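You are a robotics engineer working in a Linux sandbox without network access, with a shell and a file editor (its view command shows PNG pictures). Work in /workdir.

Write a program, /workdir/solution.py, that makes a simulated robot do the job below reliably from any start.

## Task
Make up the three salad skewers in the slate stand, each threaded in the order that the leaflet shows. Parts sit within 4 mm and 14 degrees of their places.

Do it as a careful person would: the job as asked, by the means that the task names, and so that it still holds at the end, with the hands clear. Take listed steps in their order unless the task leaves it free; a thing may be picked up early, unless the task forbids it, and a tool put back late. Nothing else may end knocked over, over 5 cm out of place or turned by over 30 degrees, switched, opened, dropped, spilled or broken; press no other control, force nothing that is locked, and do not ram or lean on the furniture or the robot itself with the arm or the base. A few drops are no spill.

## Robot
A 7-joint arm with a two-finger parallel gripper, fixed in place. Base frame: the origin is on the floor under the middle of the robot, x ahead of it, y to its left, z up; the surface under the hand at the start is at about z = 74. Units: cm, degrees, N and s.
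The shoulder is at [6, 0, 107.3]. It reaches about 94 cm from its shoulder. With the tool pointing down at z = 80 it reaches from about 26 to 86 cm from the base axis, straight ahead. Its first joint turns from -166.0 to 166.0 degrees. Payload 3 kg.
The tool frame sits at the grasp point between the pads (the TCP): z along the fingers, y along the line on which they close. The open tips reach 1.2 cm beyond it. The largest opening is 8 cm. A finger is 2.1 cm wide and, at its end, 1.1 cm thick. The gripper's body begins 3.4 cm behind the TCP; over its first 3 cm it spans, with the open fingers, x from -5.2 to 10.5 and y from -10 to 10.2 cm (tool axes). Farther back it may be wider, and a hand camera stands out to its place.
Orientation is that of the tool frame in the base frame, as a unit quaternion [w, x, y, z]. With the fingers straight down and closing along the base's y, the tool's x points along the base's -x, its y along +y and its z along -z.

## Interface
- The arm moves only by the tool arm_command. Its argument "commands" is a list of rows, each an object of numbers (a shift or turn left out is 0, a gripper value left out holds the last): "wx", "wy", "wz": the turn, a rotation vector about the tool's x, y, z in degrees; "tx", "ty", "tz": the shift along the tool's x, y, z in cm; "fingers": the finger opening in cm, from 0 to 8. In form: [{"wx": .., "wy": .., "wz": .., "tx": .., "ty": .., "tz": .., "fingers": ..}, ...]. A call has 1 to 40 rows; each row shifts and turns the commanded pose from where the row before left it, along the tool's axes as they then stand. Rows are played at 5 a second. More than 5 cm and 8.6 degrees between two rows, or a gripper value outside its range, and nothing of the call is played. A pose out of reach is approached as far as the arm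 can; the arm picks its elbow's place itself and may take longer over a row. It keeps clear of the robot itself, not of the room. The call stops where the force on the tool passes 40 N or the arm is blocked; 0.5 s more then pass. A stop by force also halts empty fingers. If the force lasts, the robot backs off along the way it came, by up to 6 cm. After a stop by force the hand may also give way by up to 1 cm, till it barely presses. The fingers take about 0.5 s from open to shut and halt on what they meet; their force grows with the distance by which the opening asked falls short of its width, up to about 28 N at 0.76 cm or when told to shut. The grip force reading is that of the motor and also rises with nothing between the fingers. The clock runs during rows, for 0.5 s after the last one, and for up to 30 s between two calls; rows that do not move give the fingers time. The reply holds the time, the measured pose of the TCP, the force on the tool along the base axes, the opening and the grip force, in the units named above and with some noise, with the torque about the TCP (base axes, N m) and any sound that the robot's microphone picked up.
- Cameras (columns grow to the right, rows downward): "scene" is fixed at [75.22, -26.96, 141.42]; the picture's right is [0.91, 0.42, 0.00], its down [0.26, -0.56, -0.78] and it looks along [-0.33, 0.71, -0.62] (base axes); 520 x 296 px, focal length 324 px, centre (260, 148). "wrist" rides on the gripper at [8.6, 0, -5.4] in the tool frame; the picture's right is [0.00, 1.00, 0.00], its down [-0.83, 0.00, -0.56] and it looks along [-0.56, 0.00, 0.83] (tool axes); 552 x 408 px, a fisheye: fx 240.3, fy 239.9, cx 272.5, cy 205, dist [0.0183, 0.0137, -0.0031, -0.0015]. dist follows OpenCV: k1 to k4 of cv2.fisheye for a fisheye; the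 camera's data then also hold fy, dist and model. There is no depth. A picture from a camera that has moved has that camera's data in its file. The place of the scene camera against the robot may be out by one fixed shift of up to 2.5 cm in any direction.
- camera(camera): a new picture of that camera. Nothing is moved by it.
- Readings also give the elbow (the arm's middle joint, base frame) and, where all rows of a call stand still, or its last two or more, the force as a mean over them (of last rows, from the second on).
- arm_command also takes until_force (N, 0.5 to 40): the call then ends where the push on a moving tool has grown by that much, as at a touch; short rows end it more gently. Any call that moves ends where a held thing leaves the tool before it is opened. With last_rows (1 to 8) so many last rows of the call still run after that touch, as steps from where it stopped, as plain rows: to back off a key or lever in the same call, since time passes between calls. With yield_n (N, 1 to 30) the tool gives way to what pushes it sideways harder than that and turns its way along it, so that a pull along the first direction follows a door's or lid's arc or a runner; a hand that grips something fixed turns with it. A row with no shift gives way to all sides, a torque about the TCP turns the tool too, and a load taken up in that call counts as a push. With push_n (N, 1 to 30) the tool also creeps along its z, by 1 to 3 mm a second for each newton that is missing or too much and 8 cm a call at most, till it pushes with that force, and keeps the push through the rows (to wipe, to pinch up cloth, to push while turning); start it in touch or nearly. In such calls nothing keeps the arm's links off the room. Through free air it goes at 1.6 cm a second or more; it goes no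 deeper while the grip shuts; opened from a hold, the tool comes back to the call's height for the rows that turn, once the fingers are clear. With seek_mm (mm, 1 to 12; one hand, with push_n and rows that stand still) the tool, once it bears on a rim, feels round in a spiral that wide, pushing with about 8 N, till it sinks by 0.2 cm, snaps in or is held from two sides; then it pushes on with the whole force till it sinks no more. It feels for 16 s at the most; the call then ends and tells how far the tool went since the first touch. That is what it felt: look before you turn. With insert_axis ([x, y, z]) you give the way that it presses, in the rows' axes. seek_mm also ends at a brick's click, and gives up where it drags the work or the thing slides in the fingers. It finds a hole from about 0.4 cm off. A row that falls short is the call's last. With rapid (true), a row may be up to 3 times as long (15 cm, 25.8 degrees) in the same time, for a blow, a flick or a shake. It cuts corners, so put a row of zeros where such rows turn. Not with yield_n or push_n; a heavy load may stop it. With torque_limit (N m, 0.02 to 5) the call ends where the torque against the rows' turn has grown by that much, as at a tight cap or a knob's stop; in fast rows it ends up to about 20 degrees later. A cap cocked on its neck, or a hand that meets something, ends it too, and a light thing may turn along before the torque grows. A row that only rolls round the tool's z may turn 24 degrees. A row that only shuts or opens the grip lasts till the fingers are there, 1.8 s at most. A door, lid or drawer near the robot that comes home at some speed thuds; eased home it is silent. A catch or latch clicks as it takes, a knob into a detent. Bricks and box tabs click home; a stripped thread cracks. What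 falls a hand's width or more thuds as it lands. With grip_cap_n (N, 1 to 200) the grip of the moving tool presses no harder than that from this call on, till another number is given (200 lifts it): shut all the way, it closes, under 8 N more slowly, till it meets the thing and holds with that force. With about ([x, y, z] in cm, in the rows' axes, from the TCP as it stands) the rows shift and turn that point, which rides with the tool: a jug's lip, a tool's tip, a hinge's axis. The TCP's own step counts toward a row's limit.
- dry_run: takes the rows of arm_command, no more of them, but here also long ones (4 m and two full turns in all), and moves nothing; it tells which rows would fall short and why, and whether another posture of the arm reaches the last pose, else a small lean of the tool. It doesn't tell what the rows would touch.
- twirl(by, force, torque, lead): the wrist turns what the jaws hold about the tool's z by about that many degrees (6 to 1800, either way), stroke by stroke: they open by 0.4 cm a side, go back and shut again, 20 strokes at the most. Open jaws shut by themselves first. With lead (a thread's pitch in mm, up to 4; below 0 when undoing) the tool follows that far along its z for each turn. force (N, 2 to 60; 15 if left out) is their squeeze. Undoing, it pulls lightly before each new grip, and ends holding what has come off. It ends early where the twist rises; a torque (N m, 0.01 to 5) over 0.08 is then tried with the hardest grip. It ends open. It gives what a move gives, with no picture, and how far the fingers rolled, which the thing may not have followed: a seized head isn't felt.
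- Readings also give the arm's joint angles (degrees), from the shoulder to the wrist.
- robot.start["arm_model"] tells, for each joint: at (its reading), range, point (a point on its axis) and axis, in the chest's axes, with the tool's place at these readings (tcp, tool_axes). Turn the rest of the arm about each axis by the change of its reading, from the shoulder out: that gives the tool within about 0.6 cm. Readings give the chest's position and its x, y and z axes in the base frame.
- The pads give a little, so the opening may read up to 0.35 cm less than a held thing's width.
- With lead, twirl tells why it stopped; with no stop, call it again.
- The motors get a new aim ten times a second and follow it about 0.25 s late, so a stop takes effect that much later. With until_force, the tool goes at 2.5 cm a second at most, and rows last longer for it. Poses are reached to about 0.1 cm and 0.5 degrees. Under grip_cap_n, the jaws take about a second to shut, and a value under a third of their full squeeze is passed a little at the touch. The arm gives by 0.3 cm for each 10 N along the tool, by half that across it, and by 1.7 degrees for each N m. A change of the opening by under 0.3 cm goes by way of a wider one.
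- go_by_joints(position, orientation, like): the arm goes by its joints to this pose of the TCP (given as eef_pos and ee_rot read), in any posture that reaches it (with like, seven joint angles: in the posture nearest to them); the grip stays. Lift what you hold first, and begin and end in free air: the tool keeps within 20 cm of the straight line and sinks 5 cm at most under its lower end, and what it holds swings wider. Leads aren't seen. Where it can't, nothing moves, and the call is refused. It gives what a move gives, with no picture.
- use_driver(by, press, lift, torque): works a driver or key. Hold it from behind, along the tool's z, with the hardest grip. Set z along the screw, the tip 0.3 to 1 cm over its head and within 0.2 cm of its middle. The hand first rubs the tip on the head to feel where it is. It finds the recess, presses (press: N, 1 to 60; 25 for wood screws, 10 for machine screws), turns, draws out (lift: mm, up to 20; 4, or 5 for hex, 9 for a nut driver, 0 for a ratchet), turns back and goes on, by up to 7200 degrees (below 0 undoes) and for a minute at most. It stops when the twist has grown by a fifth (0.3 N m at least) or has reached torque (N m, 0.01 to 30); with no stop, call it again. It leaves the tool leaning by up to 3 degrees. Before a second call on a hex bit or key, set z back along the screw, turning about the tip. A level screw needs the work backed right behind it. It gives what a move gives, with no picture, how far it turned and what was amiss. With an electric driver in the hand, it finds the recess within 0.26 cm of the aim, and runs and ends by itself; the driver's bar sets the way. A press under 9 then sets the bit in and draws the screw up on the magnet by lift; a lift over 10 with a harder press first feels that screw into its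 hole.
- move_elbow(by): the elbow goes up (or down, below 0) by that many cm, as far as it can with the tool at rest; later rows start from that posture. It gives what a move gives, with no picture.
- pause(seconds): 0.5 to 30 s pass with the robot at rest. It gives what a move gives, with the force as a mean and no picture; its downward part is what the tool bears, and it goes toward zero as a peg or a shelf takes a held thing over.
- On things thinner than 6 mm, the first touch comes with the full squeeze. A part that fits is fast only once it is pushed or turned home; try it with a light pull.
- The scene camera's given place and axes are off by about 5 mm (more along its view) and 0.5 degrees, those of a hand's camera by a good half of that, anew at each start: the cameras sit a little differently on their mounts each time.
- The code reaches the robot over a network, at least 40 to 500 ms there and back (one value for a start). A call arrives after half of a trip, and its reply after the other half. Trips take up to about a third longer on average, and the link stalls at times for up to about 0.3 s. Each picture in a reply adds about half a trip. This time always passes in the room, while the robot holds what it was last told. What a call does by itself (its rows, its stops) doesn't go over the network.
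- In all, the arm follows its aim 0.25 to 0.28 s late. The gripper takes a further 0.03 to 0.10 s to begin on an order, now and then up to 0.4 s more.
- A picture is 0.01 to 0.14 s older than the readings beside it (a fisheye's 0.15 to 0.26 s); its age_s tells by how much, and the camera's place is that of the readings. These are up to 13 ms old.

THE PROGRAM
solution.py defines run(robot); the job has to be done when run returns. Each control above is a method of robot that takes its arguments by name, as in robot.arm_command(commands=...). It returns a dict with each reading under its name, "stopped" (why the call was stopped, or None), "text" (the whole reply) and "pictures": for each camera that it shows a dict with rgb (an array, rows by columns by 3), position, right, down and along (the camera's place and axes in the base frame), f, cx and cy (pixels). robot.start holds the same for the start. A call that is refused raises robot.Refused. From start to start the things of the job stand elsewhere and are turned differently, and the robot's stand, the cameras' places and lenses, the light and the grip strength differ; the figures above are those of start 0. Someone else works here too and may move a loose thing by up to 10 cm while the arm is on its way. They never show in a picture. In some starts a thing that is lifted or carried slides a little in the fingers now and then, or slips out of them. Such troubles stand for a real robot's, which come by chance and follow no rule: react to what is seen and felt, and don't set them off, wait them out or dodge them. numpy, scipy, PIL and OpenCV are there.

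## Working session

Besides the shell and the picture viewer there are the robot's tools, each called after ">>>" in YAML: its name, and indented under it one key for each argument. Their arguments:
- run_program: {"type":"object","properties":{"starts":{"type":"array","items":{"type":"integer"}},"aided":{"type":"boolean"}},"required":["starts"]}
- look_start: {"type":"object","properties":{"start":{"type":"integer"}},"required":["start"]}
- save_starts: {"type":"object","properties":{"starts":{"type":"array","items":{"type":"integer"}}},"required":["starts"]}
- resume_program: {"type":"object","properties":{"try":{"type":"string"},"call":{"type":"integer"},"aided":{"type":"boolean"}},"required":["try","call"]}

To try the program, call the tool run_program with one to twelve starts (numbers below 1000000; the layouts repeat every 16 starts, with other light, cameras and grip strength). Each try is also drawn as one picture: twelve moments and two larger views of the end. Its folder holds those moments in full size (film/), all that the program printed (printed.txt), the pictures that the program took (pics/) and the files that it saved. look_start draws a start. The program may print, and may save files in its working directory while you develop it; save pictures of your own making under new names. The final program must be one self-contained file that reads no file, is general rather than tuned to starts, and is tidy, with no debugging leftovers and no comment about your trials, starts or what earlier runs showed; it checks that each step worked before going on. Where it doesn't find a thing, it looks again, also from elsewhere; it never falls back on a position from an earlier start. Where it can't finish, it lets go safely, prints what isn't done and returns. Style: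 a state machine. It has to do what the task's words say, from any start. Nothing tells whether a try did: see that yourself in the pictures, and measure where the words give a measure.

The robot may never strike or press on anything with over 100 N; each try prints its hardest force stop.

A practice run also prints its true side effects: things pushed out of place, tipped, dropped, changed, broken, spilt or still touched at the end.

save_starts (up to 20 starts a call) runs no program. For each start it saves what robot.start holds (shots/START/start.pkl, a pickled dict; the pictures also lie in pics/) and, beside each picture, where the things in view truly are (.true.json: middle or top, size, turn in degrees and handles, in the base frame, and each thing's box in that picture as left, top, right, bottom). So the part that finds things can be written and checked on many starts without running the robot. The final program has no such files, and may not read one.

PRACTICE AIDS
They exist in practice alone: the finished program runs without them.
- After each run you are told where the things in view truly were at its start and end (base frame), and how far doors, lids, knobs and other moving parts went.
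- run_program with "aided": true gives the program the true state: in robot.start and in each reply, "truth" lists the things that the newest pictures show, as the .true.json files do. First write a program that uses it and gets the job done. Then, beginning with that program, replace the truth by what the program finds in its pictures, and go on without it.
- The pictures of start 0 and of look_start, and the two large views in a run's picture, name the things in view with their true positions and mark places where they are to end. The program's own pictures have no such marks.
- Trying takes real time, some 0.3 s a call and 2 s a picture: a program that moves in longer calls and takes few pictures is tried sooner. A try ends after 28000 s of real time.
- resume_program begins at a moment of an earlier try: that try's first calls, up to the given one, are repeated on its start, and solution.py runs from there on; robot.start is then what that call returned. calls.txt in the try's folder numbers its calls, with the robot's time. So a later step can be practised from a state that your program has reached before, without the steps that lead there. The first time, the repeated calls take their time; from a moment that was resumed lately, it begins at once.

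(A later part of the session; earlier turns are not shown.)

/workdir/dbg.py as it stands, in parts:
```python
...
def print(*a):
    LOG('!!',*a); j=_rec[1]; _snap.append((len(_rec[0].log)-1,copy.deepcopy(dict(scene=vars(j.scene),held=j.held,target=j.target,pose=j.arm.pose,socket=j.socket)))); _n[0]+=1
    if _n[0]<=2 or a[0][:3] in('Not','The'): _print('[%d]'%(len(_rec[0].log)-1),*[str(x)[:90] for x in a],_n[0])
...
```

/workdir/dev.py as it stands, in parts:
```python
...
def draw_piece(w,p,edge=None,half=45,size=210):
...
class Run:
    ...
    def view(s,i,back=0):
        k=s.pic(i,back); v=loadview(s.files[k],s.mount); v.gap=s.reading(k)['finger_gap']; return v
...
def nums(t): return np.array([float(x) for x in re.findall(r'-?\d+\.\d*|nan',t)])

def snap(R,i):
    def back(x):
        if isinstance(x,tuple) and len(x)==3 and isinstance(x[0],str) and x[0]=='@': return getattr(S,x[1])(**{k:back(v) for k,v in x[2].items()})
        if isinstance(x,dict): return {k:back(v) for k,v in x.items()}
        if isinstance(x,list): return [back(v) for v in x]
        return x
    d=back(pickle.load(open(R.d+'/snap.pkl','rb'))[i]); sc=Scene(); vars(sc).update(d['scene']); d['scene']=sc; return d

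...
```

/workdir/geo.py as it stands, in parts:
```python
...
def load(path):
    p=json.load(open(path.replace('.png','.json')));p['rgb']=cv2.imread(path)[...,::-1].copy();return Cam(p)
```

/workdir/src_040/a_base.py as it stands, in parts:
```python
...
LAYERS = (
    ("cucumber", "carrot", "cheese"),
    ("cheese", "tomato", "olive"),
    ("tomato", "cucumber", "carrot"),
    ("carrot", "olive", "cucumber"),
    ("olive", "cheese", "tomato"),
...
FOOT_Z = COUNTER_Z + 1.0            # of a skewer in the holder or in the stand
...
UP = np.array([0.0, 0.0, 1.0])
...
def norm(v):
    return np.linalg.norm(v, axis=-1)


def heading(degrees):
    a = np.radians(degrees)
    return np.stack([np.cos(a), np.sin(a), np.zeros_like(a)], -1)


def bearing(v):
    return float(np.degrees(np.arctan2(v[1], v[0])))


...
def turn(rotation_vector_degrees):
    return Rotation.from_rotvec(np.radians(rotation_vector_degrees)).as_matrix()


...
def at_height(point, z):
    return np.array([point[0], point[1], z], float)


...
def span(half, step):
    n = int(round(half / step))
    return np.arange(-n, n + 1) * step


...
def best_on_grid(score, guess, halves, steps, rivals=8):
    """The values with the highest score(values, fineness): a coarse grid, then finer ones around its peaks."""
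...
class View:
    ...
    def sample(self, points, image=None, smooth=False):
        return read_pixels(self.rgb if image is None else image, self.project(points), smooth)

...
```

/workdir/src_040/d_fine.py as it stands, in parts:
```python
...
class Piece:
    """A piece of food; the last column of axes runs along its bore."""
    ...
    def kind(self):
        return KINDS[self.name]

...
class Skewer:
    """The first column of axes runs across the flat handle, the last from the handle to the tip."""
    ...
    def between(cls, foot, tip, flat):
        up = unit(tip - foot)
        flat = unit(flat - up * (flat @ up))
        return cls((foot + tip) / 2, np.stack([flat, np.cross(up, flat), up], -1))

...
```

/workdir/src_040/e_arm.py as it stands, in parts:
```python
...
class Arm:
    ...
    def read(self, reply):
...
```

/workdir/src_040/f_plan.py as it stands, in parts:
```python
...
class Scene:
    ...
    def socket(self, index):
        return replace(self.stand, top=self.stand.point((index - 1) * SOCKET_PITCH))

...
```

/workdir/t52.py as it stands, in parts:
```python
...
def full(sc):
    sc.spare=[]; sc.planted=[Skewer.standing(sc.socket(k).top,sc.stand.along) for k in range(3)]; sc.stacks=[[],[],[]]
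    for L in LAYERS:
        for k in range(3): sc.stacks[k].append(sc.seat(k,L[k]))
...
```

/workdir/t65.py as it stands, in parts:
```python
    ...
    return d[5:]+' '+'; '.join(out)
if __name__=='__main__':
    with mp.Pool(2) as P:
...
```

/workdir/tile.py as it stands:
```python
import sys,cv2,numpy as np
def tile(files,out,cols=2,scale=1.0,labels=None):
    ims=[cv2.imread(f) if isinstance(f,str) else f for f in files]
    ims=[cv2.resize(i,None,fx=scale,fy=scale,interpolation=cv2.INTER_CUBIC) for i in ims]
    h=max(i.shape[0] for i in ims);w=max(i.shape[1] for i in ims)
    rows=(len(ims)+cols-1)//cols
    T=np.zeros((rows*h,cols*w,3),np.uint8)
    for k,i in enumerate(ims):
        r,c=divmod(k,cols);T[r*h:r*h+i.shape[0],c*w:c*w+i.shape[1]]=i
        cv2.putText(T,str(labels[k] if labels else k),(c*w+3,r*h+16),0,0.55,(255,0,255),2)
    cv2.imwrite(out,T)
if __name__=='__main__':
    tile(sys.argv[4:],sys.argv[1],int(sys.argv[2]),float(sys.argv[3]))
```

```bash
cd /workdir; cat src/e_arm.py src/f_plan.py
```

```text
# ---------------------------------------------------------------- poses, reach and clearance
# A pose is (x, y, z, yaw, pitch): the fingers point down, the hand camera looks towards yaw,
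# and pitch leans the fingers that way. Arrays of poses have one pose in a row.

SHOULDER = np.array([6.0, 0.0, 107.3])
UPPER_ARM, FOREARM = 32.7, 39.3
WRIST_BACK, WRIST_ASIDE = 20.7, 8.8
NEAREST, REACH, FULL_STRETCH = 24.0, 70.5, 72.0     # from the shoulder to the wrist
YAW_RANGE = (-95.0, 185.0)          # counted from the direction in which the arm points
CLEAR_Z = COUNTER_Z + 30.0          # at which the hand is above all things
CAMERA_PLACE = np.array([8.6, 0.0, -5.4])
CAMERA_SIGHT = unit([-0.56, 0.0, 0.83])

BODY_BALLS = np.array(                                                  # x, y, z and radius in the tool frame
    [(0, y, -7.5, 5.3) for y in (-5.7, 5.7)] + [(0, y, -6.7, 3.3) for y in (-1.5, 0, 1.5)]      # housing
    + [(x, y, -4.4, 1.0) for x in (-1.2, 1.2) for y in (-9, -1.5, 0, 1.5, 9)]                   # its face
    + [(x, 0, z, 1.8) for x in (4, 6.3, 8.8) for z in (-5.6, -8.0)]                             # camera
    + [(-3.6, y, z, 1.8) for y in (-0.7, 0.7) for z in (-5.4, -7.5)]                            # box on its back
    + [(x, -7.5, -13, 2.6) for x in (-1.3, 1.3)] + [(0, 8.5, -11.3, 2.0)]                       # handle and plug
    + [(0, 0, z, 4.7) for z in (-12, -16, -20)])                                                # last link


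def pose(position, yaw, pitch=0.0):
    position = np.asarray(position, float)
    angles = [np.broadcast_to(a, position.shape[:-1])[..., None] for a in (yaw, pitch)]
    return np.concatenate([position, *angles], -1)


def raised(poses, height):
    return poses + height * np.eye(5)[2]


def tool_axes(yaw, pitch):
    yaw, pitch = np.broadcast_arrays(np.asarray(yaw, float), np.radians(pitch))
    y = heading(yaw + 90)
    z = heading(yaw) * np.sin(pitch)[..., None] - UP * np.cos(pitch)[..., None]
    return np.stack([np.cross(y, z), y, z], -1)


def pose_with(point, target, yaw, pitch):
    """The poses that bring a point of the tool frame to a target."""
    offset = (tool_axes(yaw, pitch) @ np.asarray(point, float)[..., None])[..., 0]
    return unwound(pose(target - offset, yaw, pitch))


def azimuth(poses):
    return np.degrees(np.arctan2(poses[..., 1] - SHOULDER[1], poses[..., 0] - SHOULDER[0]))


def unwound(poses):
    """The same poses, with the yaw at which the last joint is nearest the middle of its range."""
    middle = azimuth(poses) + np.mean(YAW_RANGE)
    return pose(poses[..., :3], middle + wrap(poses[..., 3] - middle), poses[..., 4])


def wrist_of(poses):
    """The wrist's place, and the forearm's dip below the level, with the elbow up."""
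    z = tool_axes(poses[..., 3], poses[..., 4])[..., 2]
    flange = poses[..., :3] - WRIST_BACK * z
    inward = -heading(azimuth(flange))
    wrist = flange + WRIST_ASIDE * unit(inward - z * (inward * z).sum(-1, keepdims=True))
    length = norm(wrist - SHOULDER)
    cosine = (FOREARM ** 2 + length ** 2 - UPPER_ARM ** 2) / (2 * FOREARM * length)
    dip = np.arccos(np.clip(cosine, -1, 1)) + np.arcsin((SHOULDER - wrist)[..., 2] / length)
    return wrist, np.degrees(dip) + 12


def stretch(poses):
    return norm(wrist_of(poses)[0] - SHOULDER)


def wrist_bend(poses):
    """The angle by which the hand points further down than the forearm; the wrist can flip over near 0."""
    wrist, dip = wrist_of(poses)
    z = tool_axes(poses[..., 3], poses[..., 4])[..., 2]
    return np.degrees(np.arctan2(-z[..., 2], (z * heading(azimuth(wrist))).sum(-1))) - dip


def reachable(poses):
    length, turned = stretch(poses), poses[..., 3] - azimuth(poses)
    return ((length > NEAREST) & (length < FULL_STRETCH) & (wrist_bend(poses) > 3)
            & (turned > YAW_RANGE[0]) & (turned < YAW_RANGE[1]))


def within_reach(poses, slack=1.5):
    """The same poses, moved in or out if they are at or beyond an end of the arm's reach."""
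    length = stretch(poses)
    excess = length - np.clip(length, NEAREST + slack, REACH - slack)
    return pose(poses[..., :3] - 1.05 * excess[..., None] * heading(azimuth(poses)), poses[..., 3], poses[..., 4])


def looking_at(target, yaw, pitch, distance):
    return within_reach(pose_with(CAMERA_PLACE + distance * CAMERA_SIGHT, target, yaw, pitch))


def finger_points(*openings):
    """Points on the fingers, as balls without a radius; each opening may be an array."""
    thickness = {1.2: 1.1, 0.0: 1.6, -1.0: 2.1, -2.3: 2.65}
    shut = np.array([(x, side * out * thick, z, 0.0) for side in (-1, 1) for x in (-1.05, 0, 1.05)
                     for z, thick in thickness.items() for out in (0.001, 1)])
    apart = np.sign(shut) * [0, 0.5, 0, 0]
    return np.concatenate([shut + apart * np.asarray(opening)[..., None, None] for opening in openings], -2)


def ball_clearance(centres, radii, solids, floor=COUNTER_Z):
    room = centres[..., 2] - floor - radii
    low, high = centres.reshape(-1, 3).min(0), centres.reshape(-1, 3).max(0)
    for solid in solids:
        if solid.distance((low + high) / 2) < norm(high - low) / 2 + np.max(radii) + 3:
            room = np.minimum(room, solid.distance(centres) - radii)
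    return room.min(-1)


def tool_clearance(poses, balls, solids, floor=COUNTER_Z):
    """The least distance from balls (x, y, z, radius) of the tool frame to the floor and the solids."""
    centres = poses[:, None, :3] + balls[..., :3] @ tool_axes(poses[:, 3], poses[:, 4]).transpose(0, 2, 1)
    return ball_clearance(centres, balls[..., 3], solids, floor)


def body_clearance(poses, solids):
    """The same for the gripper's body, the camera, the wrist and the forearm."""
    wrist, dip = wrist_of(poses)
    dip = np.radians(dip)[:, None]
    back = UP * np.sin(dip) - heading(azimuth(wrist)) * np.cos(dip)
    side = heading(azimuth(wrist) + 90)
    centres = np.stack([wrist + a * back + b * side for a in (0, 6, 12, 20) for b in (-7, -2.5, 2.5, 7)], 1)
    return np.minimum(tool_clearance(poses, BODY_BALLS, solids), ball_clearance(centres, 5.3, solids))


def poses_between(a, b, step, turn_step):
    """Poses from a (left out) to b; the first and the last step are short."""
    n = int(np.ceil(max(norm((b - a)[:3]) / step, norm((b - a)[3:]) / turn_step, 1e-6)))
    shares = np.r_[0.5, np.ones(n - 1), 0.5] if n > 1 else np.ones(1)
    return a + (b - a) * (np.cumsum(shares) / shares.sum())[:, None]


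# ---------------------------------------------------------------- the robot

class Trouble(Exception):
    """A step did not work out."""


class Arm:
    def __init__(self, robot):
        self.robot = robot
        self.mount = np.zeros(6)
        self.read(robot.start)

    def read(self, reply):
        w, x, y, z = reply["ee_rot"]
        self.position = np.array(reply["eef_pos"], float)
        self.axes = Rotation.from_quat([x, y, z, w]).as_matrix()
        self.gap = reply["finger_gap"]
        self.joints = np.array(reply["joint angles"], float)
        expected = azimuth(self.position) - self.joints[6]
        yaw = expected + wrap(bearing(self.axes[:, 1]) - 90 - expected)
        pitch = np.degrees(np.arctan2(self.axes[:, 2] @ heading(yaw), -self.axes[2, 2]))
        self.pose = pose(self.position, yaw, pitch)

    def play(self, rows, **options):
        """Play rows; gives the reason if they were stopped."""
        for first in range(0, len(rows), 40):
            reply = self.robot.arm_command(commands=rows[first:first + 40], **options)
            self.read(reply)
            if reply["stopped"]:
                return reply["stopped"]
        return None

    def rows_along(self, way, step=4.6, turn_step=8.0):
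        rows, position, axes = [], self.position, self.axes
        for a, b in zip([self.pose, *way], way):
            for p in poses_between(a, b, step, turn_step):
                next_axes = tool_axes(p[3], p[4])
                spin = np.degrees(Rotation.from_matrix(axes.T @ next_axes).as_rotvec())
                spin *= min(1.0, 1.06 * turn_step / (norm(spin) + 1e-9))
                values = np.r_[(p[:3] - position) @ axes, spin]
                rows.append(dict(zip(("tx", "ty", "tz", "wx", "wy", "wz"), map(float, values))))
                position, axes = p[:3], axes @ turn(spin)
        return rows

    def follow(self, way, step=4.6, opening=None):
        rows = self.rows_along(way, step) + [{"tx": 0.0}] * 2
        if opening is not None:
            rows[0]["fingers"] = float(opening)
        stopped = self.play(rows)
        if stopped:
            raise Trouble(f"a move was stopped: {stopped}")
        if norm((self.pose - way[-1]) / [1.5, 1.5, 1.5, 3, 3]) > 1:
            raise Trouble("a move fell short")

    def can_follow(self, way):
        return "would fall short" not in self.robot.dry_run(commands=self.rows_along(way, 15.0, 25.0)[:40])

    def shift(self, by, step=2.0, **options):
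        """Go straight without turning; gives the reason if it was stopped."""
        n = int(np.ceil(norm(by) / step + 1e-6))
        row = dict(zip(("tx", "ty", "tz"), map(float, by @ self.axes / n)))
        return self.play([row] * n, **options)

    def rise(self, z):
        """Go straight up to a height, as far as the arm can."""
        if self.position[2] < z:
            self.shift((z - self.position[2]) * UP)

    def raise_elbow(self):
        """Bring the elbow back on top if it has swung aside."""
        if abs(self.joints[2]) > 25:
            with contextlib.suppress(self.robot.Refused):
                self.read(self.robot.move_elbow(by=20))

    def untwist(self):
        """Take up the plain posture, high over the counter, if the wrist or the shoulder has flipped over."""
        if max(abs(self.joints[2]), abs(self.joints[4])) > 100:
            self.rise(CLEAR_Z)
            yaw = float(azimuth(self.pose))
            x, y, z, w = Rotation.from_matrix(tool_axes(yaw, 0.0)).as_quat().tolist()
            self.read(self.robot.go_by_joints(position=at_height(SHOULDER + 42 * heading(yaw), CLEAR_Z).tolist(),
                                              orientation=[w, x, y, z], like=[yaw, -15, 0, 140, 0, 55, 0]))

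    def place(self, point):
        """Where a point of the tool frame is now."""
        return self.position + self.axes @ point

    def in_world(self, thing):
        return moved(thing, self.position, self.axes)

    def in_hand(self, thing):
        """A thing in the tool frame, centred between the fingers."""
        middle = (thing.middle - self.position) @ self.axes
        return replace(thing, middle=middle * [1, 0, 1], axes=self.axes.T @ thing.axes)

    def trim(self, target, point=np.zeros(3), within=0.05):
        """Bring a point of the tool frame exactly to a target close by."""
        for _ in range(7):
            error = target - self.place(point)
            if norm(error[:2]) < within and abs(error[2]) < 2 * within:
                return
            if self.shift(error, 0.5):
                raise Trouble("the hand met something")

    def grip(self, opening, force=200):
        self.play([{"fingers": float(opening)}, {"tx": 0.0}, {"tx": 0.0}], grip_cap_n=force)

    def look(self):
        return View(self.robot.camera(camera="wrist")["pictures"]["wrist"], self.mount, self.gap)


# ---------------------------------------------------------------- what is known of the counter

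class Scene:
    def __init__(self):
        self.stand = self.board = self.holder = self.leaflet = None
        self.spare = []                     # skewers in the holder
        self.planted = [None] * 3           # skewers in the stand, from the left
        self.stacks = [[], [], []]          # the pieces on each of them
        self.approved = [False] * 3         # whether each was seen to be complete and upright
        self.loose = []                     # pieces that lie about
        self.bumps = []                     # grasp poses on the way to which the hand met something

    def is_mapped(self):
        return all((self.stand, self.board, self.holder, self.leaflet))

    def socket(self, index):
        return replace(self.stand, top=self.stand.point((index - 1) * SOCKET_PITCH))

    def seat(self, index, name):
        """Where the next piece comes to rest on a skewer."""
        length = HANDLE_LENGTH + sum(piece.kind.height for piece in self.stacks[index]) + KINDS[name].height / 2
        return Piece(name, self.planted[index].point(length), turn(self.stand.yaw * UP))

    def is_cramped(self, piece):
        """Whether the skewers, once they stand, leave the hand little room at a loose piece."""
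        return replace(self.stand, size=(2 * SOCKET_PITCH, 0.0)).outside(piece.middle) < 9.0

    def platforms(self):
        return self.board, self.stand, self.holder

    def screens(self):
        """What can hide a piece that lies about."""
        blocks = [block.solid(0.3) for block in (self.stand, self.holder) if block]
        stacked = [piece.solid() for stack in self.stacks for piece in stack]
        return blocks + stacked + ([self.leaflet] if self.leaflet else [])

    def wanted(self):
        """How many pieces of each kind are still to be threaded."""
        return collections.Counter(layer[index] for index, stack in enumerate(self.stacks) for layer in LAYERS[len(stack):])

    def likely(self):
        """The loose pieces that are plainly there, and as many doubtful ones as are still wanted."""
        wanted = self.wanted()
        for piece in sorted(self.loose, key=lambda piece: piece.doubt):
            if piece.doubt < (0.42 if wanted[piece.name] > 0 else 0.2):
                wanted[piece.name] -= 1
                yield piece

    def lacking(self):
        return self.wanted() - collections.Counter(piece.name for piece in self.likely())

    def things(self, without=None):
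        """All that stands on the counter but the board."""
        rods = [skewer.solid() for skewer in self.spare + self.planted if skewer and skewer is not without]
        return self.screens() + rods + [piece for piece in self.likely() if piece is not without]

    def solids(self, without=None):
        return self.things(without) + ([self.board.solid(np.array([0.25, 0.25, 0.0]))] if self.board else [])

    def note(self, seen, target):
        """Take in what a close look at a target shows around it; the stand's reflection looks like an olive."""
        unconfirmed = [old for old in self.loose if old is not target]
        for piece in seen:
            same = [old for old in self.loose if old.name == piece.name and norm(old.middle - piece.middle) < 1.5]
            mirrored = piece.name == "olive" and min(self.stand.outside(piece.middle), self.holder.outside(piece.middle)) < 4
            if not same and not mirrored and not is_perched(piece) and piece.doubt < 0.4:
                self.loose.append(replace(piece, tries=1))
            for old in same[:1]:
                if old in unconfirmed and old.doubt > 0 and piece.doubt < 0.3:
                    old.middle = piece.middle
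            unconfirmed = [old for old in unconfirmed if old not in same]
        for old in unconfirmed:
            if norm(old.middle - target.middle) < 4 and old.doubt > 0.2:
                old.doubt += 0.1

    def make_room(self, piece):
        """Correct the rough places of neighbours that seem to overlap a measured piece."""
        for other in self.loose:
            apart, least = at_height(other.middle - piece.middle, 0), other.kind.radius + piece.kind.radius
            if other is not piece and norm(apart) < least:
                other.middle = other.middle + unit(apart) * (least - norm(apart))

    def rested(self, piece):
        """Where a measured piece is if it doesn't reach into what it lies on."""
        points = piece.surface()
        return piece.middle + np.clip((floor_height(points, self.platforms(), 0.3) - points[:, 2]).max(), 0, 0.3) * UP

    def spot(self, views, middle, half, perched=False):
        """The pieces that the views show on the counter and the board; if perched, also on the stand and the holder."""
        platforms = self.platforms() if perched else [self.board]
        found = spot_pieces(views, middle, self.stand.yaw, half, platforms, self.screens())
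        return [Piece(name, place, doubt=1 - score) for name, place, score in found]


def is_perched(piece):
    """Whether a piece lies on the stand or the holder."""
    return piece.middle[2] > COUNTER_Z + STAND_SIZE[2]


# ---------------------------------------------------------------- plans

YAWS = np.arange(0, 360, 15.0)
PITCHES = np.arange(-50, 31, 5.0)   # at which the fingertips reach the counter before the body does
THREADING_PITCH = (-26.0, 6.0)      # at which the camera sees both the held piece's bore and the rod
RIGHTS_ITSELF = 14.0                # a piece that is set down leaning by no more than this


def route(here, goal, solids, load):
    """Up, across and down, as low as is clear; None if there is no such way."""
    for z in np.arange(max(here[2], goal[2]), 114, 2.0):
        a, b = (within_reach(raised(p, z - p[2]), 0) for p in (here, goal))
        line = np.linspace(a, b, 9)
        direct = np.allclose(within_reach(line, 0), line, atol=0.2) and wrist_bend(line).min() > 2
        way = [a, b] if direct else [a, *within_reach(pose(line[::2, :3], line[::2, 3]), 4), b]
        path = np.vstack([way[0], *(poses_between(p, q, 1.5, 6) for p, q in zip(way, way[1:]))])
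        if min(body_clearance(path, solids).min(), tool_clearance(path, load, solids).min()) > 1.2:
            return [p for p, q in zip(way + [goal], [here] + way) if norm(p - q) > 0.01] or [goal]
    return None


def strain(poses, here, solids):
    """The cost of poses for long turns, tight room and a stretched arm; infinite where they are no good."""
    room, length = body_clearance(poses, solids), stretch(poses)
    cost = (np.abs(poses[:, 3] - here[3]) / 200 + 2 * ramp(room, 2.0, 0.3) + 60 * ramp(room, 0.3, -0.1)
            + ramp(wrist_bend(poses), 15, 3) + ramp(length, REACH - 3, REACH) + 8 * ramp(length, REACH, FULL_STRETCH))
    return np.where(reachable(poses) & (room > -0.1), cost, np.inf)


def ranked(poses, costs, count=8):
    """The indices of the cheapest poses that differ from each other."""
    costs, best = costs.copy(), []
    while len(best) < count and len(costs) and np.isfinite(costs.min()):
        best.append(costs.argmin())
        costs[norm((poses - poses[best[-1]]) / [3, 3, 3, 10, 4]) < 1] = np.inf
    return best


def lookouts(scene, here, target, taken):
    """Poses for a close look at a target, best first, from other sides than the views taken."""
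    poses = np.vstack([looking_at(target, YAWS, pitch, distance)
                       for pitch, distance in ((20, 15), (5, 13), (-10, 15), (-25, 15), (20, 24), (0, 26), (-20, 26))])
    axes = tool_axes(poses[:, 3], poses[:, 4])
    eyes = poses[:, :3] + axes @ CAMERA_PLACE
    sight = unit(target - eyes)
    steepness = 0.78 if len(taken) < 2 else 0.62
    cost = strain(poses, here, scene.solids()) + norm(target - eyes) / 4 + 10 * np.abs(sight[:, 2] + steepness)
    if taken:
        sides = np.array([bearing(target - view.origin) for view in taken])
        apart = np.abs(wrap(np.degrees(np.arctan2(sight[:, 1], sight[:, 0]))[:, None] - sides)).min(1)
        cost += np.where(apart < 90, ((90 - apart) / 30) ** 2, (apart - 90) / 20)
    hidden = [any(screen.hides(target - 0.7 * UP, eye) for screen in scene.screens()) for eye in eyes]
    clear = (tool_clearance(poses, finger_points(8), scene.solids()) > 1.5) & (body_clearance(poses, scene.solids()) > 1.5)
    seen_at = (sight[:, None] @ axes)[:, 0]
    off_centre = np.degrees(norm(seen_at - CAMERA_SIGHT))
    cost[~clear | (seen_at[:, 0] < -0.68) | (off_centre > 28)] = np.inf
    return poses[ranked(poses, cost + off_centre / 15 + 10 * np.array(hidden))]


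@dataclass
class Grasp:
    pose: np.ndarray
    opening: float
    put_pitch: float        # at which the piece is set down first; NaN if it can go straight to its skewer
    square: bool            # if not, the piece will turn between the fingers


def fingertip_drop(pitch):
    """How far the fingertips reach below the TCP."""
    return 1.2 * np.cos(np.radians(pitch)) + 1.05 * np.abs(np.sin(np.radians(pitch)))


def grasp_yaws(piece):
    """Yaws for a grasp, and by how much the fingers are then askew to the piece's flat faces."""
    yaws = np.arange(0, 360, 5.0)
    if piece.kind.shape == "cube":
        return bearing(piece.axes[:, np.abs(piece.axes[2]).argmin()]) + yaws, np.abs(wrap(yaws, 90))
    if piece.tilt < 8:
        return yaws, 0 * yaws
    return bearing(piece.bore) + yaws, np.abs(wrap(yaws, 90)) * (piece.kind.shape == "disc")


def grasps(scene, here, piece):
    """Ways to take a piece, best first: to thread it, to set it upright, or only to get it into the open."""
    kind = piece.kind
    has_flanks = kind.shape == "cube" or (kind.shape == "disc" and piece.tilt < 8)
    deepest = 0.65 + kind.height / 2 if has_flanks else 1.0
    yaws, askews = grasp_yaws(piece)
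    side, play, pitch, x, z = combinations(np.flatnonzero(askews <= 30), (1.2, 0.6), PITCHES, span(0.6, 0.2),
                                           np.arange(0, deepest + 0.01, 0.1))
    yaw, askew, width = yaws[side], askews[side], piece.width(heading(yaws + 90))[side]
    place = np.stack([x, 0 * x, z], -1)
    poses = pose_with(place, piece.middle, yaw, pitch)
    bore = piece.bore @ tool_axes(yaw, pitch)
    put = np.clip(upright_pitch(bore), PITCHES[0], PITCHES[-1])
    down = tool_axes(yaw, put)[:, 2]
    lean = np.degrees(np.arccos(np.minimum(np.abs((down * bore).sum(1)), 1)))
    fall = fingertip_drop(put) + 0.1 - kind.height / 2 + (down * place).sum(1)
    square = (askew == 0) & (width < 2 * kind.radius + 0.25)
    direct = square & (piece.tilt < 8) & (pitch > THREADING_PITCH[0]) & (pitch < THREADING_PITCH[1])
    rights = square & (lean < RIGHTS_ITSELF)
    put = np.select([direct, rights], [np.nan, put], pitch)
    cost = np.select([direct, rights], [np.abs(pitch + 5) / 15, 8 + lean / 3 + 8 * np.maximum(fall, 0)],
                     24 + np.abs(pitch) / 15 + askew / 3 + 6 * ~square)
    cost += 2 * (z + np.abs(x) - play) + 6 * np.maximum(z - 1, 0) + 6 * np.maximum(np.abs(x) - 0.4, 0)
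    cost += np.abs(poses[:, 3] - here[3]) / 200
    for bump in scene.bumps:
        cost += 12 * ramp(norm((poses - bump) / [1, 1, 1, 25, 25]), 1.2, 0.2)
    usable = reachable(poses) & (poses[:, 2] - fingertip_drop(pitch) > piece.surface()[:, 2].min() - 0.1)

    things, solids = scene.things(without=piece), scene.solids(without=piece)
    totals = np.full(len(cost), np.inf)
    order = np.flatnonzero(usable)[cost[usable].argsort()]
    for first in range(0, len(order), 500):
        part = order[first:first + 500]
        if cost[part[0]] > totals.min() + 1:
            break
        fingers = finger_points(width[part], width[part] + play[part])
        free = tool_clearance(poses[part], fingers, solids) > 0.12
        if free.any():
            part, aside = part[free], tool_clearance(poses[part[free]], fingers[free], things, floor=0.0)
            totals[part] = cost[part] + 5 * ramp(aside, 1.0, 0.1) + strain(poses[part], here, solids)
    return [Grasp(poses[i], width[i] + play[i], put[i], square[i]) for i in ranked(poses, totals)]


def resting_poses(scene, here, held, pitch):
    """Poses that set a held piece down on an open part of the board, best first."""
    u, v, yaw = combinations(span(10, 2.5), span(10, 2.5), YAWS)
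    spots = scene.board.point(u[:, None], v[:, None])
    piece = moved(held, np.zeros(3), tool_axes(0.0, pitch))
    poses = pose_with(held.middle, spots, yaw, pitch)
    poses[:, 2] = scene.board.top[2] + max(-piece.surface()[:, 2].min(), fingertip_drop(pitch) + 0.05)
    room = ball_clearance(spots[:, None] + UP, 0.0, scene.things(), floor=0.0)
    cost = (strain(poses, here, scene.solids()) + 6 * ramp(room, 7, 2) + ramp(scene.board.outside(spots), -8, -4)
            + np.abs(norm((spots - SHOULDER)[:, :2]) - 55) / 6)
    cost[tool_clearance(poses, finger_points(2, 6), scene.things(), floor=0.0) < 1.0] = np.inf
    if piece.tilt > RIGHTS_ITSELF:          # it will still lie, so there must be room to tip it up afterwards
        tipping = [pose_with(0.6 * UP, spots + UP, yaw + bearing(piece.bore) + side, steep)
                   for side in (0, 180) for steep in PITCHES[[0, -1]]]
        cost += np.min([strain(grips, here, scene.solids()) for grips in tipping], 0).clip(max=20)
    return poses[ranked(poses, cost)]


def threading_depth(scene, level, seat):
    """How far a piece can be led down from the pose at which its lower face is level with the tip."""
    depths = np.arange(seat.kind.height + 0.8, TIP_Z - seat.middle[2] + seat.kind.height / 2 - 0.3, 0.1)
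    clear = body_clearance(np.array([raised(level, -depth) for depth in depths]), scene.solids()) > 0.3
    return depths[max(np.cumprod(clear).sum() - 1, 0)]
```

```bash
cd /workdir; cat t19.py dev.py; ls runs/041_start457 runs/041_start457/pix | head -40; sed -n 300,316p runs/041_start457/calls.txt | cut -c1-260
```

```text
from dev import *
R=Run(sys.argv[1]); F=[]
for a in sys.argv[4:]:
    i,n=map(int,a.split(':')) if ':' in a else (int(a),1)
    F+=[R.pic(i,b) for b in range(n)][::-1]
tile([R.files[k] for k in F],'v/o.png',int(sys.argv[2]),float(sys.argv[3]),F)
import sys,glob,json,pickle,os
_src=''.join(open(f).read() for f in sorted(glob.glob('/workdir/src/*.py')))
open('/tmp/sol_mod.py','w').write(_src); sys.path.insert(0,'/tmp')
import sol_mod as S
from sol_mod import *
from tile import tile
np.set_printoptions(precision=2,suppress=True,linewidth=170)
def loadview(path,mount=None):
    p=json.load(open(path.replace('.png','.json')));p['rgb']=cv2.imread(path)[...,::-1].copy();return View(p,mount)
def bgr(I): return np.clip(I[...,::-1],0,255).astype(np.uint8).copy()
def dataset(s):
    d=pickle.load(open('/workdir/cache.pkl','rb'))[s]
    return [loadview(f,d['mount']) for f in d['files'][1:]],Block(d['top'],d['yaw'],STAND_SIZE),d['truth']
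def closeups():
    out=[]
    for d in sorted(glob.glob('/workdir/runs/011_*')+glob.glob('/workdir/runs/012_*')):
        m=pickle.load(open(d+'/meta.pkl','rb')); L=pickle.load(open(d+'/log.pkl','rb'))
        T=[t for n,k,rep in L for t in rep.get('truth') or []]
        names=dict(zip([i for i,l in enumerate(L) if l[0] in('start','camera')],sorted(glob.glob(d+'/pi[cx]*/*_wrist.png'),key=lambda f:int(os.path.basename(f).split('_')[0]))))
        blocks=[Block(t,y,s) for (t,y),s in zip(m['blocks'],(STAND_SIZE,BOARD_SIZE,HOLDER_SIZE))]
        if d.endswith('start5'): blocks[1].top=blocks[1].top+4.2*blocks[1].across
        for name,c,files in m['meta']:
            t=min((t for t in T if name in t['name']),key=lambda t:norm(np.array(t['centre'])-c))
            if norm(np.array(t['centre'])-c)>2: t=None
            out.append(dict(dir=d,name=name,c=c,files=[names[f] for f in files],truth=t,mount=m['mount'],blocks=blocks))
    return out
def draw_piece(w,p,edge=None,half=45,size=210):
    u,v=w.project(p.middle).astype(int); I=np.pad(w.rgb,((60,60),(60,60),(0,0)))[v-half+60:v+half+60,u-half+60:u+half+60]
    if p.name=='olive': I=255*(I/255)**.6
    k=size/(2*half); I=cv2.resize(bgr(I),(size,size),interpolation=cv2.INTER_CUBIC); f=lambda q:((q-[u-half,v-half]+.5)*k-.5)
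    cv2.polylines(I,[(cv2.convexHull(f(w.project(p.surface())).astype(np.float32))*16).astype(np.int32)],True,(255,255,0),1,cv2.LINE_AA,4)
    m,n,fc=facing_end(w,p); cv2.circle(I,tuple((f(w.project(m))*16).astype(int)),30,(255,0,255),-1,cv2.LINE_AA,4)
    if edge is not None:
        for e in edge: cv2.circle(I,tuple(f(e).round().astype(int)),1,(0,0,0),-1)
    return I
def sheet(ims,cols,path='/workdir/v/o.png'):
    ims=list(ims)
    while len(ims)%cols: ims.append(ims[0]*0)
    cv2.imwrite(path,np.vstack([np.hstack(ims[i:i+cols]) for i in range(0,len(ims),cols)]))
import re
class Run:
    def __init__(s,d):
        if not os.path.isdir(d): d=sorted(glob.glob(f'/workdir/runs/{d}'))[-1]
        s.d=d; s.L=pickle.load(open(d+'/log.pkl','rb')); m=pickle.load(open(d+'/meta.pkl','rb')); s.mount=m['mount']
        s.stand,s.board,s.holder=[b and Block(*b,z) for b,z in zip(m['blocks'],(STAND_SIZE,BOARD_SIZE,HOLDER_SIZE))]
        idx=[i for i,l in enumerate(s.L) if l[0]=='start' or l[0]=='camera' and l[1]['camera']=='wrist']
        s.files=dict(zip(idx,sorted(glob.glob(d+'/pi[cx]*/*_wrist.png'),key=lambda f:int(os.path.basename(f).split('_')[0]))))
        s.lines=[(int(re.match(r'\[(\d+)',l).group(1)),l.split('] ',1)[1].strip()) for l in open(d+'/dbg.txt') if l.startswith('[')]
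    def reading(s,i):
        while 'eef_pos' not in s.L[i][2]: i-=1
        return s.L[i][2]
    def arm(s,i):
        a=Arm.__new__(Arm); a.read(s.reading(i)); return a
    def pic(s,i,back=0):
        return [k for k in s.files if k<=i][-1-back]
    def view(s,i,back=0):
        k=s.pic(i,back); v=loadview(s.files[k],s.mount); v.gap=s.reading(k)['finger_gap']; return v
    def truth(s,i):
        while not s.L[i][2].get('truth'): i-=1
        return s.L[i][2]['truth']
    def near(s,i,name,p):
        T=[t for t in s.truth(i) if name in t['name']]
        return min(T,key=lambda t:norm(np.array(t['centre'])-p)) if T else None
def nums(t): return np.array([float(x) for x in re.findall(r'-?\d+\.\d*|nan',t)])

def snap(R,i):
    def back(x):
        if isinstance(x,tuple) and len(x)==3 and isinstance(x[0],str) and x[0]=='@': return getattr(S,x[1])(**{k:back(v) for k,v in x[2].items()})
        if isinstance(x,dict): return {k:back(v) for k,v in x.items()}
        if isinstance(x,list): return [back(v) for v in x]
        return x
    d=back(pickle.load(open(R.d+'/snap.pkl','rb'))[i]); sc=Scene(); vars(sc).update(d['scene']); d['scene']=sc; return d

class Coll(Run):
    def __init__(s,d):
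        Run.__init__(s,d); s.meta=pickle.load(open(s.d+'/collect.pkl','rb')); s.n=int(s.d.split('start')[1])
        s.scene=sc=Scene(); sc.stand,sc.board,sc.holder=s.stand,s.board,s.holder; sc.leaflet=s.meta['leaflet'] and Solid(*s.meta['leaflet'])
        s.P=[]
        for n,k,rep in s.L:
            for t in rep.get('truth') or []:
                nm=[x for x in KINDS if x in t['name']]; c=np.array(t['centre'])
                if nm and not any(norm(p.middle-c)<1 for p in s.P): s.P.append(Piece(nm[0],c,turn(t['yaw']*UP)@turn([t['tilt'],0,0])))
    def survey(s): return [s.view(i) for i in s.meta['survey']]
def colls(pat='033_*'): return [Coll(d) for d in sorted(glob.glob('/workdir/runs/'+pat))]
S.LOG=lambda *a:None
S.Scene.bumps=[]
runs/041_start457:
calls.txt
dbg.txt
film
film.png
log.pkl
meta.pkl
pix
printed.txt
snap.pkl
solution.py

runs/041_start457/pix:
000_scene.json
000_scene.png
000_wrist.json
000_wrist.png
001_wrist.json
001_wrist.png
004_wrist.json
004_wrist.png
008_wrist.json
008_wrist.png
011_wrist.json
011_wrist.png
015_wrist.json
015_wrist.png
018_wrist.json
018_wrist.png
022_wrist.json
022_wrist.png
026_wrist.json
026_wrist.png
030_wrist.json
030_wrist.png
033_wrist.json
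033_wrist.png
037_wrist.json
037_wrist.png
040_wrist.json
300 526.8 s camera
301 527.6 s dry_run
302 530.7 s arm_command
303 531.1 s camera
304 533.7 s arm_command
305 534.8 s arm_command
306 535.9 s arm_command
307 537.0 s arm_command
308 538.1 s arm_command
309 545.2 s arm_command
310 546.3 s arm_command
311 548.0 s arm_command
312 550.5 s arm_command
313 550.9 s camera
314 551.8 s dry_run
315 554.9 s arm_command
316 555.2 s camera
```

```bash
cd /workdir; grep -n -i -E "cheese|feel|check|rod" runs/041_start457/dbg.txt | sed -n 1,70p | cut -c1-200; python t19.py 041_start457 3 1.0 303 313 316 ; cp v/o.png v/a.png; python t19.py 041_start478 3 1.0 234 244 247; cp v/o.png v/b.png
```

```text
5:[72 p21] piece cheese [45.17 50.93 75.  ] 0.00 2 2.00
9:[109 p25] feel 0.00 0.00 0.00 2.35 2.35
11:[143 p30] feel 0.00 0.00 0.00 2.27 2.35
13:[170 p35] feel 0.00 0.00 0.00 2.29 2.35
16:[197 p42] rod [-0.08  0.   12.65] held [ 0.03 -0.    0.74] [-0.01  0.11  0.07] [ 0.01 -0.   -0.17]
17:[204 p42] feel 0.00 0.00 0.00 0.11 3.70
18:[214 p42] feel 0.17 0.00 0.00 3.88 3.70
19:[218 p43] check [1.]
22:[240 p48] rod [-0.08  0.01 12.65] held [0.05 0.   0.79] [ 0.    0.12 -0.04] [ 0.01 -0.   -0.1 ]
23:[243 p48] feel 0.00 0.00 0.00 3.60 3.60
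24:[247 p49] check [1.]
25:[253 p51] piece cheese [44.74 22.35 75.  ] 0.00 2 2.00
27:[267 p54] rod [-0.05 -0.08 12.65] held [-0.02 -0.    0.34] [-0.    0.08  0.05] [ 0.01 -0.   -0.12]
28:[270 p54] feel 0.00 0.00 0.00 0.05 3.70
29:[280 p54] feel 0.17 0.00 0.00 3.99 3.70
30:[284 p55] check [1.]
31:[290 p57] piece cheese [54.92 26.   76.2 ] 0.00 2 2.00
33:[303 p60] rod [-0.05  0.03 12.65] held [-0.03 -0.    0.62] [ 0.    0.11 -0.03] [ 0.07 -0.   -0.77]
34:[309 p60] feel 0.00 0.00 0.00 3.72 3.80
35:[313 p61] check [0.96]
38:[333 p66] rod [-0.04  0.07 12.65] held [0.17 0.   0.46] [ 0.01  0.09 -0.13] [ 0.01  0.   -0.14]
39:[335 p66] feel 0.00 0.00 0.00 3.72 3.70
40:[339 p67] check [1.]
43:[358 p72] rod [-0.03 -0.02 12.65] held [-0.1   0.    0.43] [-0.01  0.11  0.08] [-0.    0.    0.01]
44:[366 p72] feel 0.00 0.00 0.00 3.67 3.80
45:[371 p73] check [0.99]
48:[390 p78] rod [-0.02  0.02 12.65] held [0.08 0.   0.26] [ 0.01  0.1  -0.05] [-0.02 -0.    0.11]
49:[393 p78] feel 0.00 0.00 0.00 3.13 3.50
50:[396 p79] check [0.99]
53:[419 p84] rod [-0.11  0.03 12.64] held [-0.08  0.    0.82] [-0.    0.12  0.01] [ 0.03 -0.   -0.29]
54:[421 p84] feel 0.00 0.00 0.00 3.80 3.70
55:[425 p85] check [1.]
58:[444 p90] rod [-0.04 -0.01 12.65] held [-0.01  0.    1.09] [-0.    0.13  0.  ] [ 0.02 -0.   -0.08]
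59:[448 p90] feel 0.00 0.00 0.00 3.93 4.10
60:[452 p91] check [0.99]
63:[470 p96] rod [-0.    0.06 12.65] held [0.03 0.   0.76] [-0.01  0.1   0.06] [ 0.01  0.   -0.08]
64:[473 p96] feel 0.00 0.00 0.00 3.72 3.60
65:[477 p97] check [1.]
68:[495 p102] rod [-0.06  0.04 12.64] held [-0.04 -0.    0.46] [ 0.01  0.1  -0.06] [-0. -0.  0.]
69:[501 p102] feel 0.00 0.00 0.00 -0.12 3.60
70:[505 p102] feel 0.17 0.00 0.00 -0.03 3.60
71:[509 p102] feel -0.17 0.00 0.00 3.63 3.60
72:[512 p103] check [0.99]
75:[530 p108] rod [-0.05 -0.01 12.65] held [-0.01  0.    0.7 ] [-0.01  0.12  0.08] [ 0.03  0.   -0.34]
76:[539 p108] feel 0.00 0.00 0.00 3.82 3.70
77:[543 p109] check [1.]
80:[562 p114] rod [-0.    0.08 12.65] held [0.02 0.   0.55] [ 0.    0.12 -0.04] [-0.01  0.    0.06]
81:[567 p114] feel 0.00 0.00 0.00 -0.06 3.70
82:[578 p114] feel 0.17 0.00 0.00 -0.05 3.70
83:[581 p114] feel -0.17 0.00 0.00 3.83 3.70
84:[585 p115] check [1.]
85:[597 p119] piece cheese [80.7  30.31 75.02] 89.59 4 0.95
87:[604 p120] !! take_piece: the fingers met something beside the cheese
88:[618 p124] piece cheese [80.69 30.3  75.02] 89.69 4 0.80
91:[650 p129] piece cheese [58.44 22.47 76.23] 88.95 4 2.86
94:[670 p132] piece cheese [49.66 35.1  76.2 ] 0.00 2 2.00
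96:[684 p135] rod [-0.1   0.02 12.64] held [-0.17 -0.    0.69] [ 0.    0.12 -0.04] [ 0.04 -0.   -0.47]
97:[694 p135] feel 0.00 0.00 0.00 3.50 3.60
98:[704 p138] check [1. 1. 1.]
101:[724 p143] rod [-0.04 -0.01 12.64] held [-0.1   0.    0.28] [ 0.    0.11 -0.  ] [-0.01 -0.    0.14]
102:[727 p143] feel 0.00 0.00 0.00 3.83 3.70
103:[732 p144] check [0.98]
107:[744 p148] inspect cheese -0.01 0.07 -0.12
```

View /workdir/v/a.png

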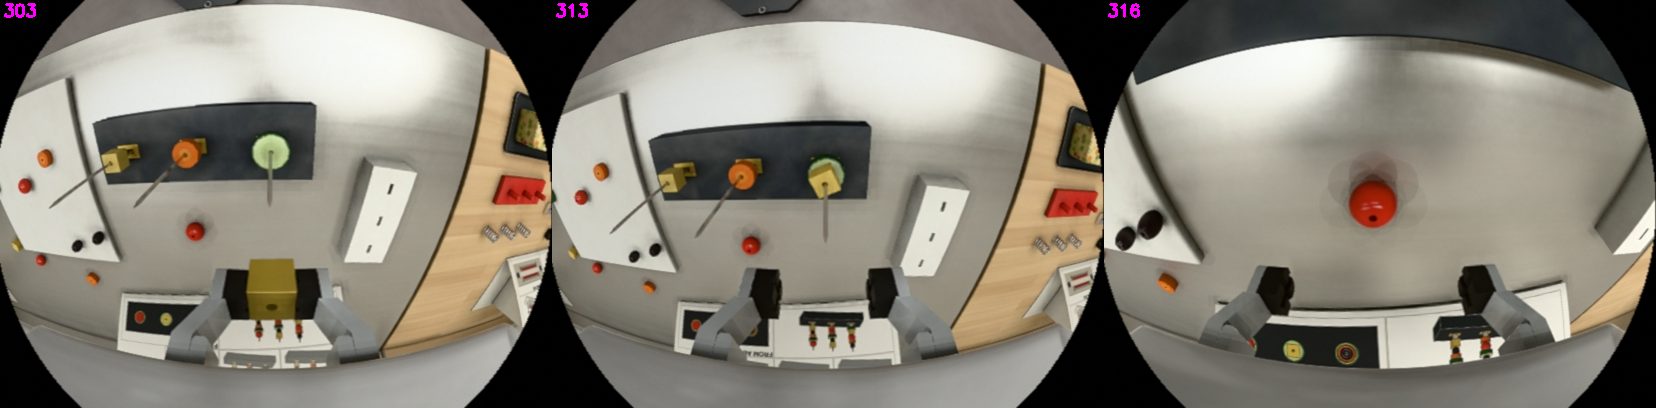

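View /workdir/v/b.png

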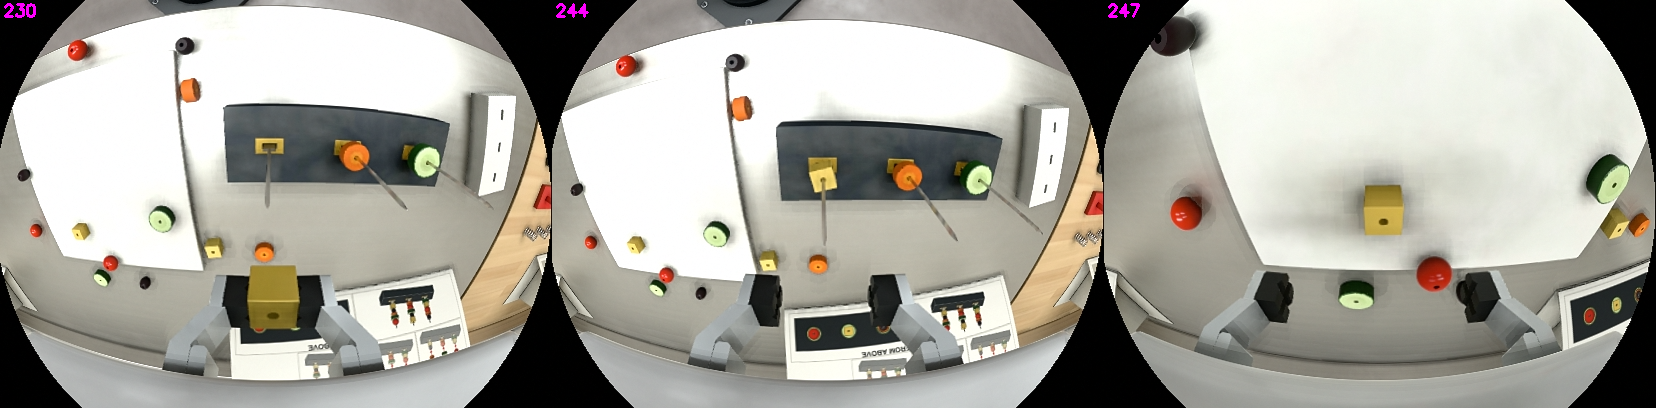

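```bash
cd /workdir; cat rec.py dbg.py | head -90; cat > t68.py <<'E'
from dev import *
def cube_twist(view, seat):
    """By how much the top face of a cube on its skewer is turned from its seat."""
    along = span(0.8, 0.1)[:, None, None]
    def score(values, fineness):
        normals = heading(bearing(seat.axes[:, 0]) + values[:, 2:] + np.arange(0, 360, 90.0))[:, None]
        edges = seat.middle + np.c_[values[:, :2], np.full(len(values), seat.kind.height / 2)][:, None, None] + seat.kind.radius * normals + along * np.cross(UP, normals)
        inner, outer = (view.sample(edges + d * normals) for d in (-0.09, 0.09))
        tint = view.sample(edges - 0.15 * normals, view.tint(seat.name))
        return (np.tanh(norm(inner - outer) / 40) * (0.3+0.7*tint)).mean((1, 2))
    best, value = best_on_grid(score, (0, 0, 0), (0.4, 0.4, 45), (0.08, 0.08, 5), rivals=3)
    return best, value
if __name__=='__main__':
  out=[]
  for d in sorted(glob.glob('runs/03[4-9]_*')+glob.glob('runs/04[01]_*')):
    try: R=Run(d); SN=pickle.load(open(d+'/snap.pkl','rb'))
    except Exception as e: print(d,e); continue
    last=None
    for i,t in R.lines:
        if t.startswith('piece'): last=t.split()[1]
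        if t.startswith('check') and last=='cheese':
            k=max(k for k in SN if k<=i); s=snap(R,k); sc=s['scene']
            if not all(sc.planted): continue
            n=len(nums(t)); v=R.view(i,n-1)
            so=s['socket']; lay=len(sc.stacks[so])
            if lay and sc.stacks[so][-1].name=='cheese': sc.stacks[so].pop(); lay-=1
            if lay>4 or LAYERS[lay][so]!='cheese': print('??',d,i,so,lay); continue
            seat=sc.seat(so,'cheese'); b,val=cube_twist(v,seat)
            p=Piece('cheese',seat.middle+[b[0],b[1],0],turn(b[2]*UP)@seat.axes)
            out.append((d,i,so,b,val,draw_piece(v,p,half=30,size=120)))
  pickle.dump(out,open('/tmp/tw.pkl','wb'))
  for so in range(3):
    a=np.array([o[3][2] for o in out if o[2]==so]); print(so,len(a),np.sort(a).round(0)); print('  val',np.percentile([o[4] for o in out if o[2]==so],[0,5,50]))
E
time python t68.py
```

```text
import pickle as _pickle
class Recorder:
    def __init__(s, robot):
        s._r=robot; s.start=robot.start; s.Refused=robot.Refused; s.log=[('start',{},s._strip(robot.start))]; s.truth=robot.start.get('truth'); s.last=robot.start
    def _strip(s,rep):
        return dict(rep)
    def __getattr__(s,name):
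        f=getattr(s._r,name)
        def call(**k):
            rep=f(**k); s.log.append((name,k,s._strip(rep))); s.last=rep
            if rep.get('truth') is not None: s.truth=rep['truth']
            return rep
        return call
    def save(s):
        out=[]
        for n,k,rep in s.log:
            rep=dict(rep); rep['pictures']={c:{a:b for a,b in p.items() if a!='rgb'} for c,p in (rep.get('pictures') or {}).items()}
            out.append((n,k,rep))
        _pickle.dump(out,open('log.pkl','wb'))


np.set_printoptions(precision=2,suppress=True,linewidth=200)
_n=[0]; _lines=[]; _rec=[None,None]; _snap=[]
def LOG(*a):
    r=_rec[0]
    _lines.append('[%d p%d] '%(len(r.log)-1,sum(l[0]=='camera' for l in r.log))+' '.join('%.2f'%x if isinstance(x,float) else str(x) for x in a))
_print=print
def print(*a):
    LOG('!!',*a); j=_rec[1]; _snap.append((len(_rec[0].log)-1,copy.deepcopy(dict(scene=vars(j.scene),held=j.held,target=j.target,pose=j.arm.pose,socket=j.socket)))); _n[0]+=1
    if _n[0]<=2 or a[0][:3] in('Not','The'): _print('[%d]'%(len(_rec[0].log)-1),*[str(x)[:90] for x in a],_n[0])
def run(robot):
    import traceback
    robot=Recorder(robot); _rec[0]=robot
    job=Job(robot); _rec[1]=job
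    try: job.run()
    except Exception: _print(traceback.format_exc()[-1500:])
    open('dbg.txt','w').write('\n'.join(_lines)+'\n'); robot.save()
    sc=job.scene
    def plain(x):
        if isinstance(x,(Piece,Skewer,Block,Solid)): return ('@',type(x).__name__,{k:plain(v) for k,v in vars(x).items()})
        if isinstance(x,dict): return {k:plain(v) for k,v in x.items()}
        if isinstance(x,list): return [plain(v) for v in x]
        return x
    _pickle.dump({i:plain(d) for i,d in _snap},open('snap.pkl','wb'))
    _pickle.dump(dict(mount=job.arm.mount,blocks=[b and (b.top,b.yaw) for b in (sc.stand,sc.board,sc.holder)]),open('meta.pkl','wb'))Traceback (most recent call last):
  File "/workdir/t68.py", line 22, in <module>
    k=max(k for k in SN if k<=i); s=snap(R,k); sc=s['scene']
ValueError: max() iterable argument is empty

real	0m1.225s
user	0m1.191s
sys	0m0.147s
```

```bash
cd /workdir; python - <<'E'
s=open('t68.py').read()
a=s.index("if __name__")
s=s[:a]+'''def cheese_checks(pats=('03[4-9]_*','04[01]_*')):
  for d in sorted(sum((glob.glob('runs/'+p) for p in pats),[])):
    try: R=Run(d)
    except Exception as e: print(d,e); continue
    last=None; tip=None; count=0
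    for i,t in R.lines:
        if t.startswith('piece'): last=t.split()[1]
        if t.startswith('rod'): tip=nums(t)[:3]
        if t.startswith('check') and last=='cheese':
            n=len(nums(t)); v=R.view(i,n-1)
            if nums(t)[-2:].min()<0.45: continue
            so=(2,0,1)[count]; count+=1
            sc=Scene(); sc.stand=R.stand; top=sc.socket(so).top
            sc.planted[so]=Skewer.between(at_height(top,FOOT_Z),top+tip,R.stand.along)
            for l in LAYERS:
                if l[so]=='cheese': break
                sc.stacks[so].append(sc.seat(so,l[so]))
            yield R,i,so,v,sc.seat(so,'cheese')
if __name__=='__main__':
  out=[]
  for R,i,so,v,seat in cheese_checks():
            b,val=cube_twist(v,seat)
            p=Piece('cheese',seat.middle+[b[0],b[1],0],turn(b[2]*UP)@seat.axes)
            out.append((R.d,i,so,b,val,draw_piece(v,p,half=30,size=120)))
  pickle.dump(out,open('/tmp/tw.pkl','wb'))
  for so in range(3):
    a=np.array([o[3][2] for o in out if o[2]==so]); print(so,len(a),np.sort(a).round(0)); print('  val',np.percentile([o[4] for o in out if o[2]==so],[0,5,50]))
'''
open('t68.py','w').write(s)
E
time python t68.py
```

```text
0 52 [-3. -3. -2. -2. -2. -2. -1. -1. -1. -1. -1. -1. -1. -1. -1. -1. -1. -1. -1. -1. -1. -1. -1. -1.  0.  0.  0.  0.  0.  0.  0.  0.  0.  0.  1.  1.  1.  1.  1.  1.  1.  1.
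  1.  1.  1.  1.  1.  2.  2.  3.  4. 24.]
  val [0.78 0.89 0.94]
1 51 [-7. -3. -1. -1. -1. -1. -1. -1. -1. -1. -1. -1. -1. -1.  0.  0.  0.  0.  0.  0.  0.  0.  0.  0.  0.  0.  0.  0.  0.  0.  0.  0.  0.  0.  1.  1.  1.  1.  1.  1.  1.  1.
  1.  1.  1.  1.  1.  1.  1.  2.  5.]
  val [0.52 0.84 0.9 ]
2 52 [-11.  -4.  -3.  -2.  -2.  -2.  -2.  -2.  -1.  -1.  -1.  -1.  -1.  -1.  -1.  -1.  -1.  -1.  -1.  -1.  -0.   0.   0.   0.   0.   0.   0.   0.   0.   0.   0.   0.   0.
   0.   0.   0.   0.   0.   1.   1.   1.   1.   1.   1.   1.   1.   1.   1.   2.   2.   4.  14.]
  val [0.96 0.96 0.97]
real	0m44.043s
user	0m43.378s
sys	0m0.694s
```

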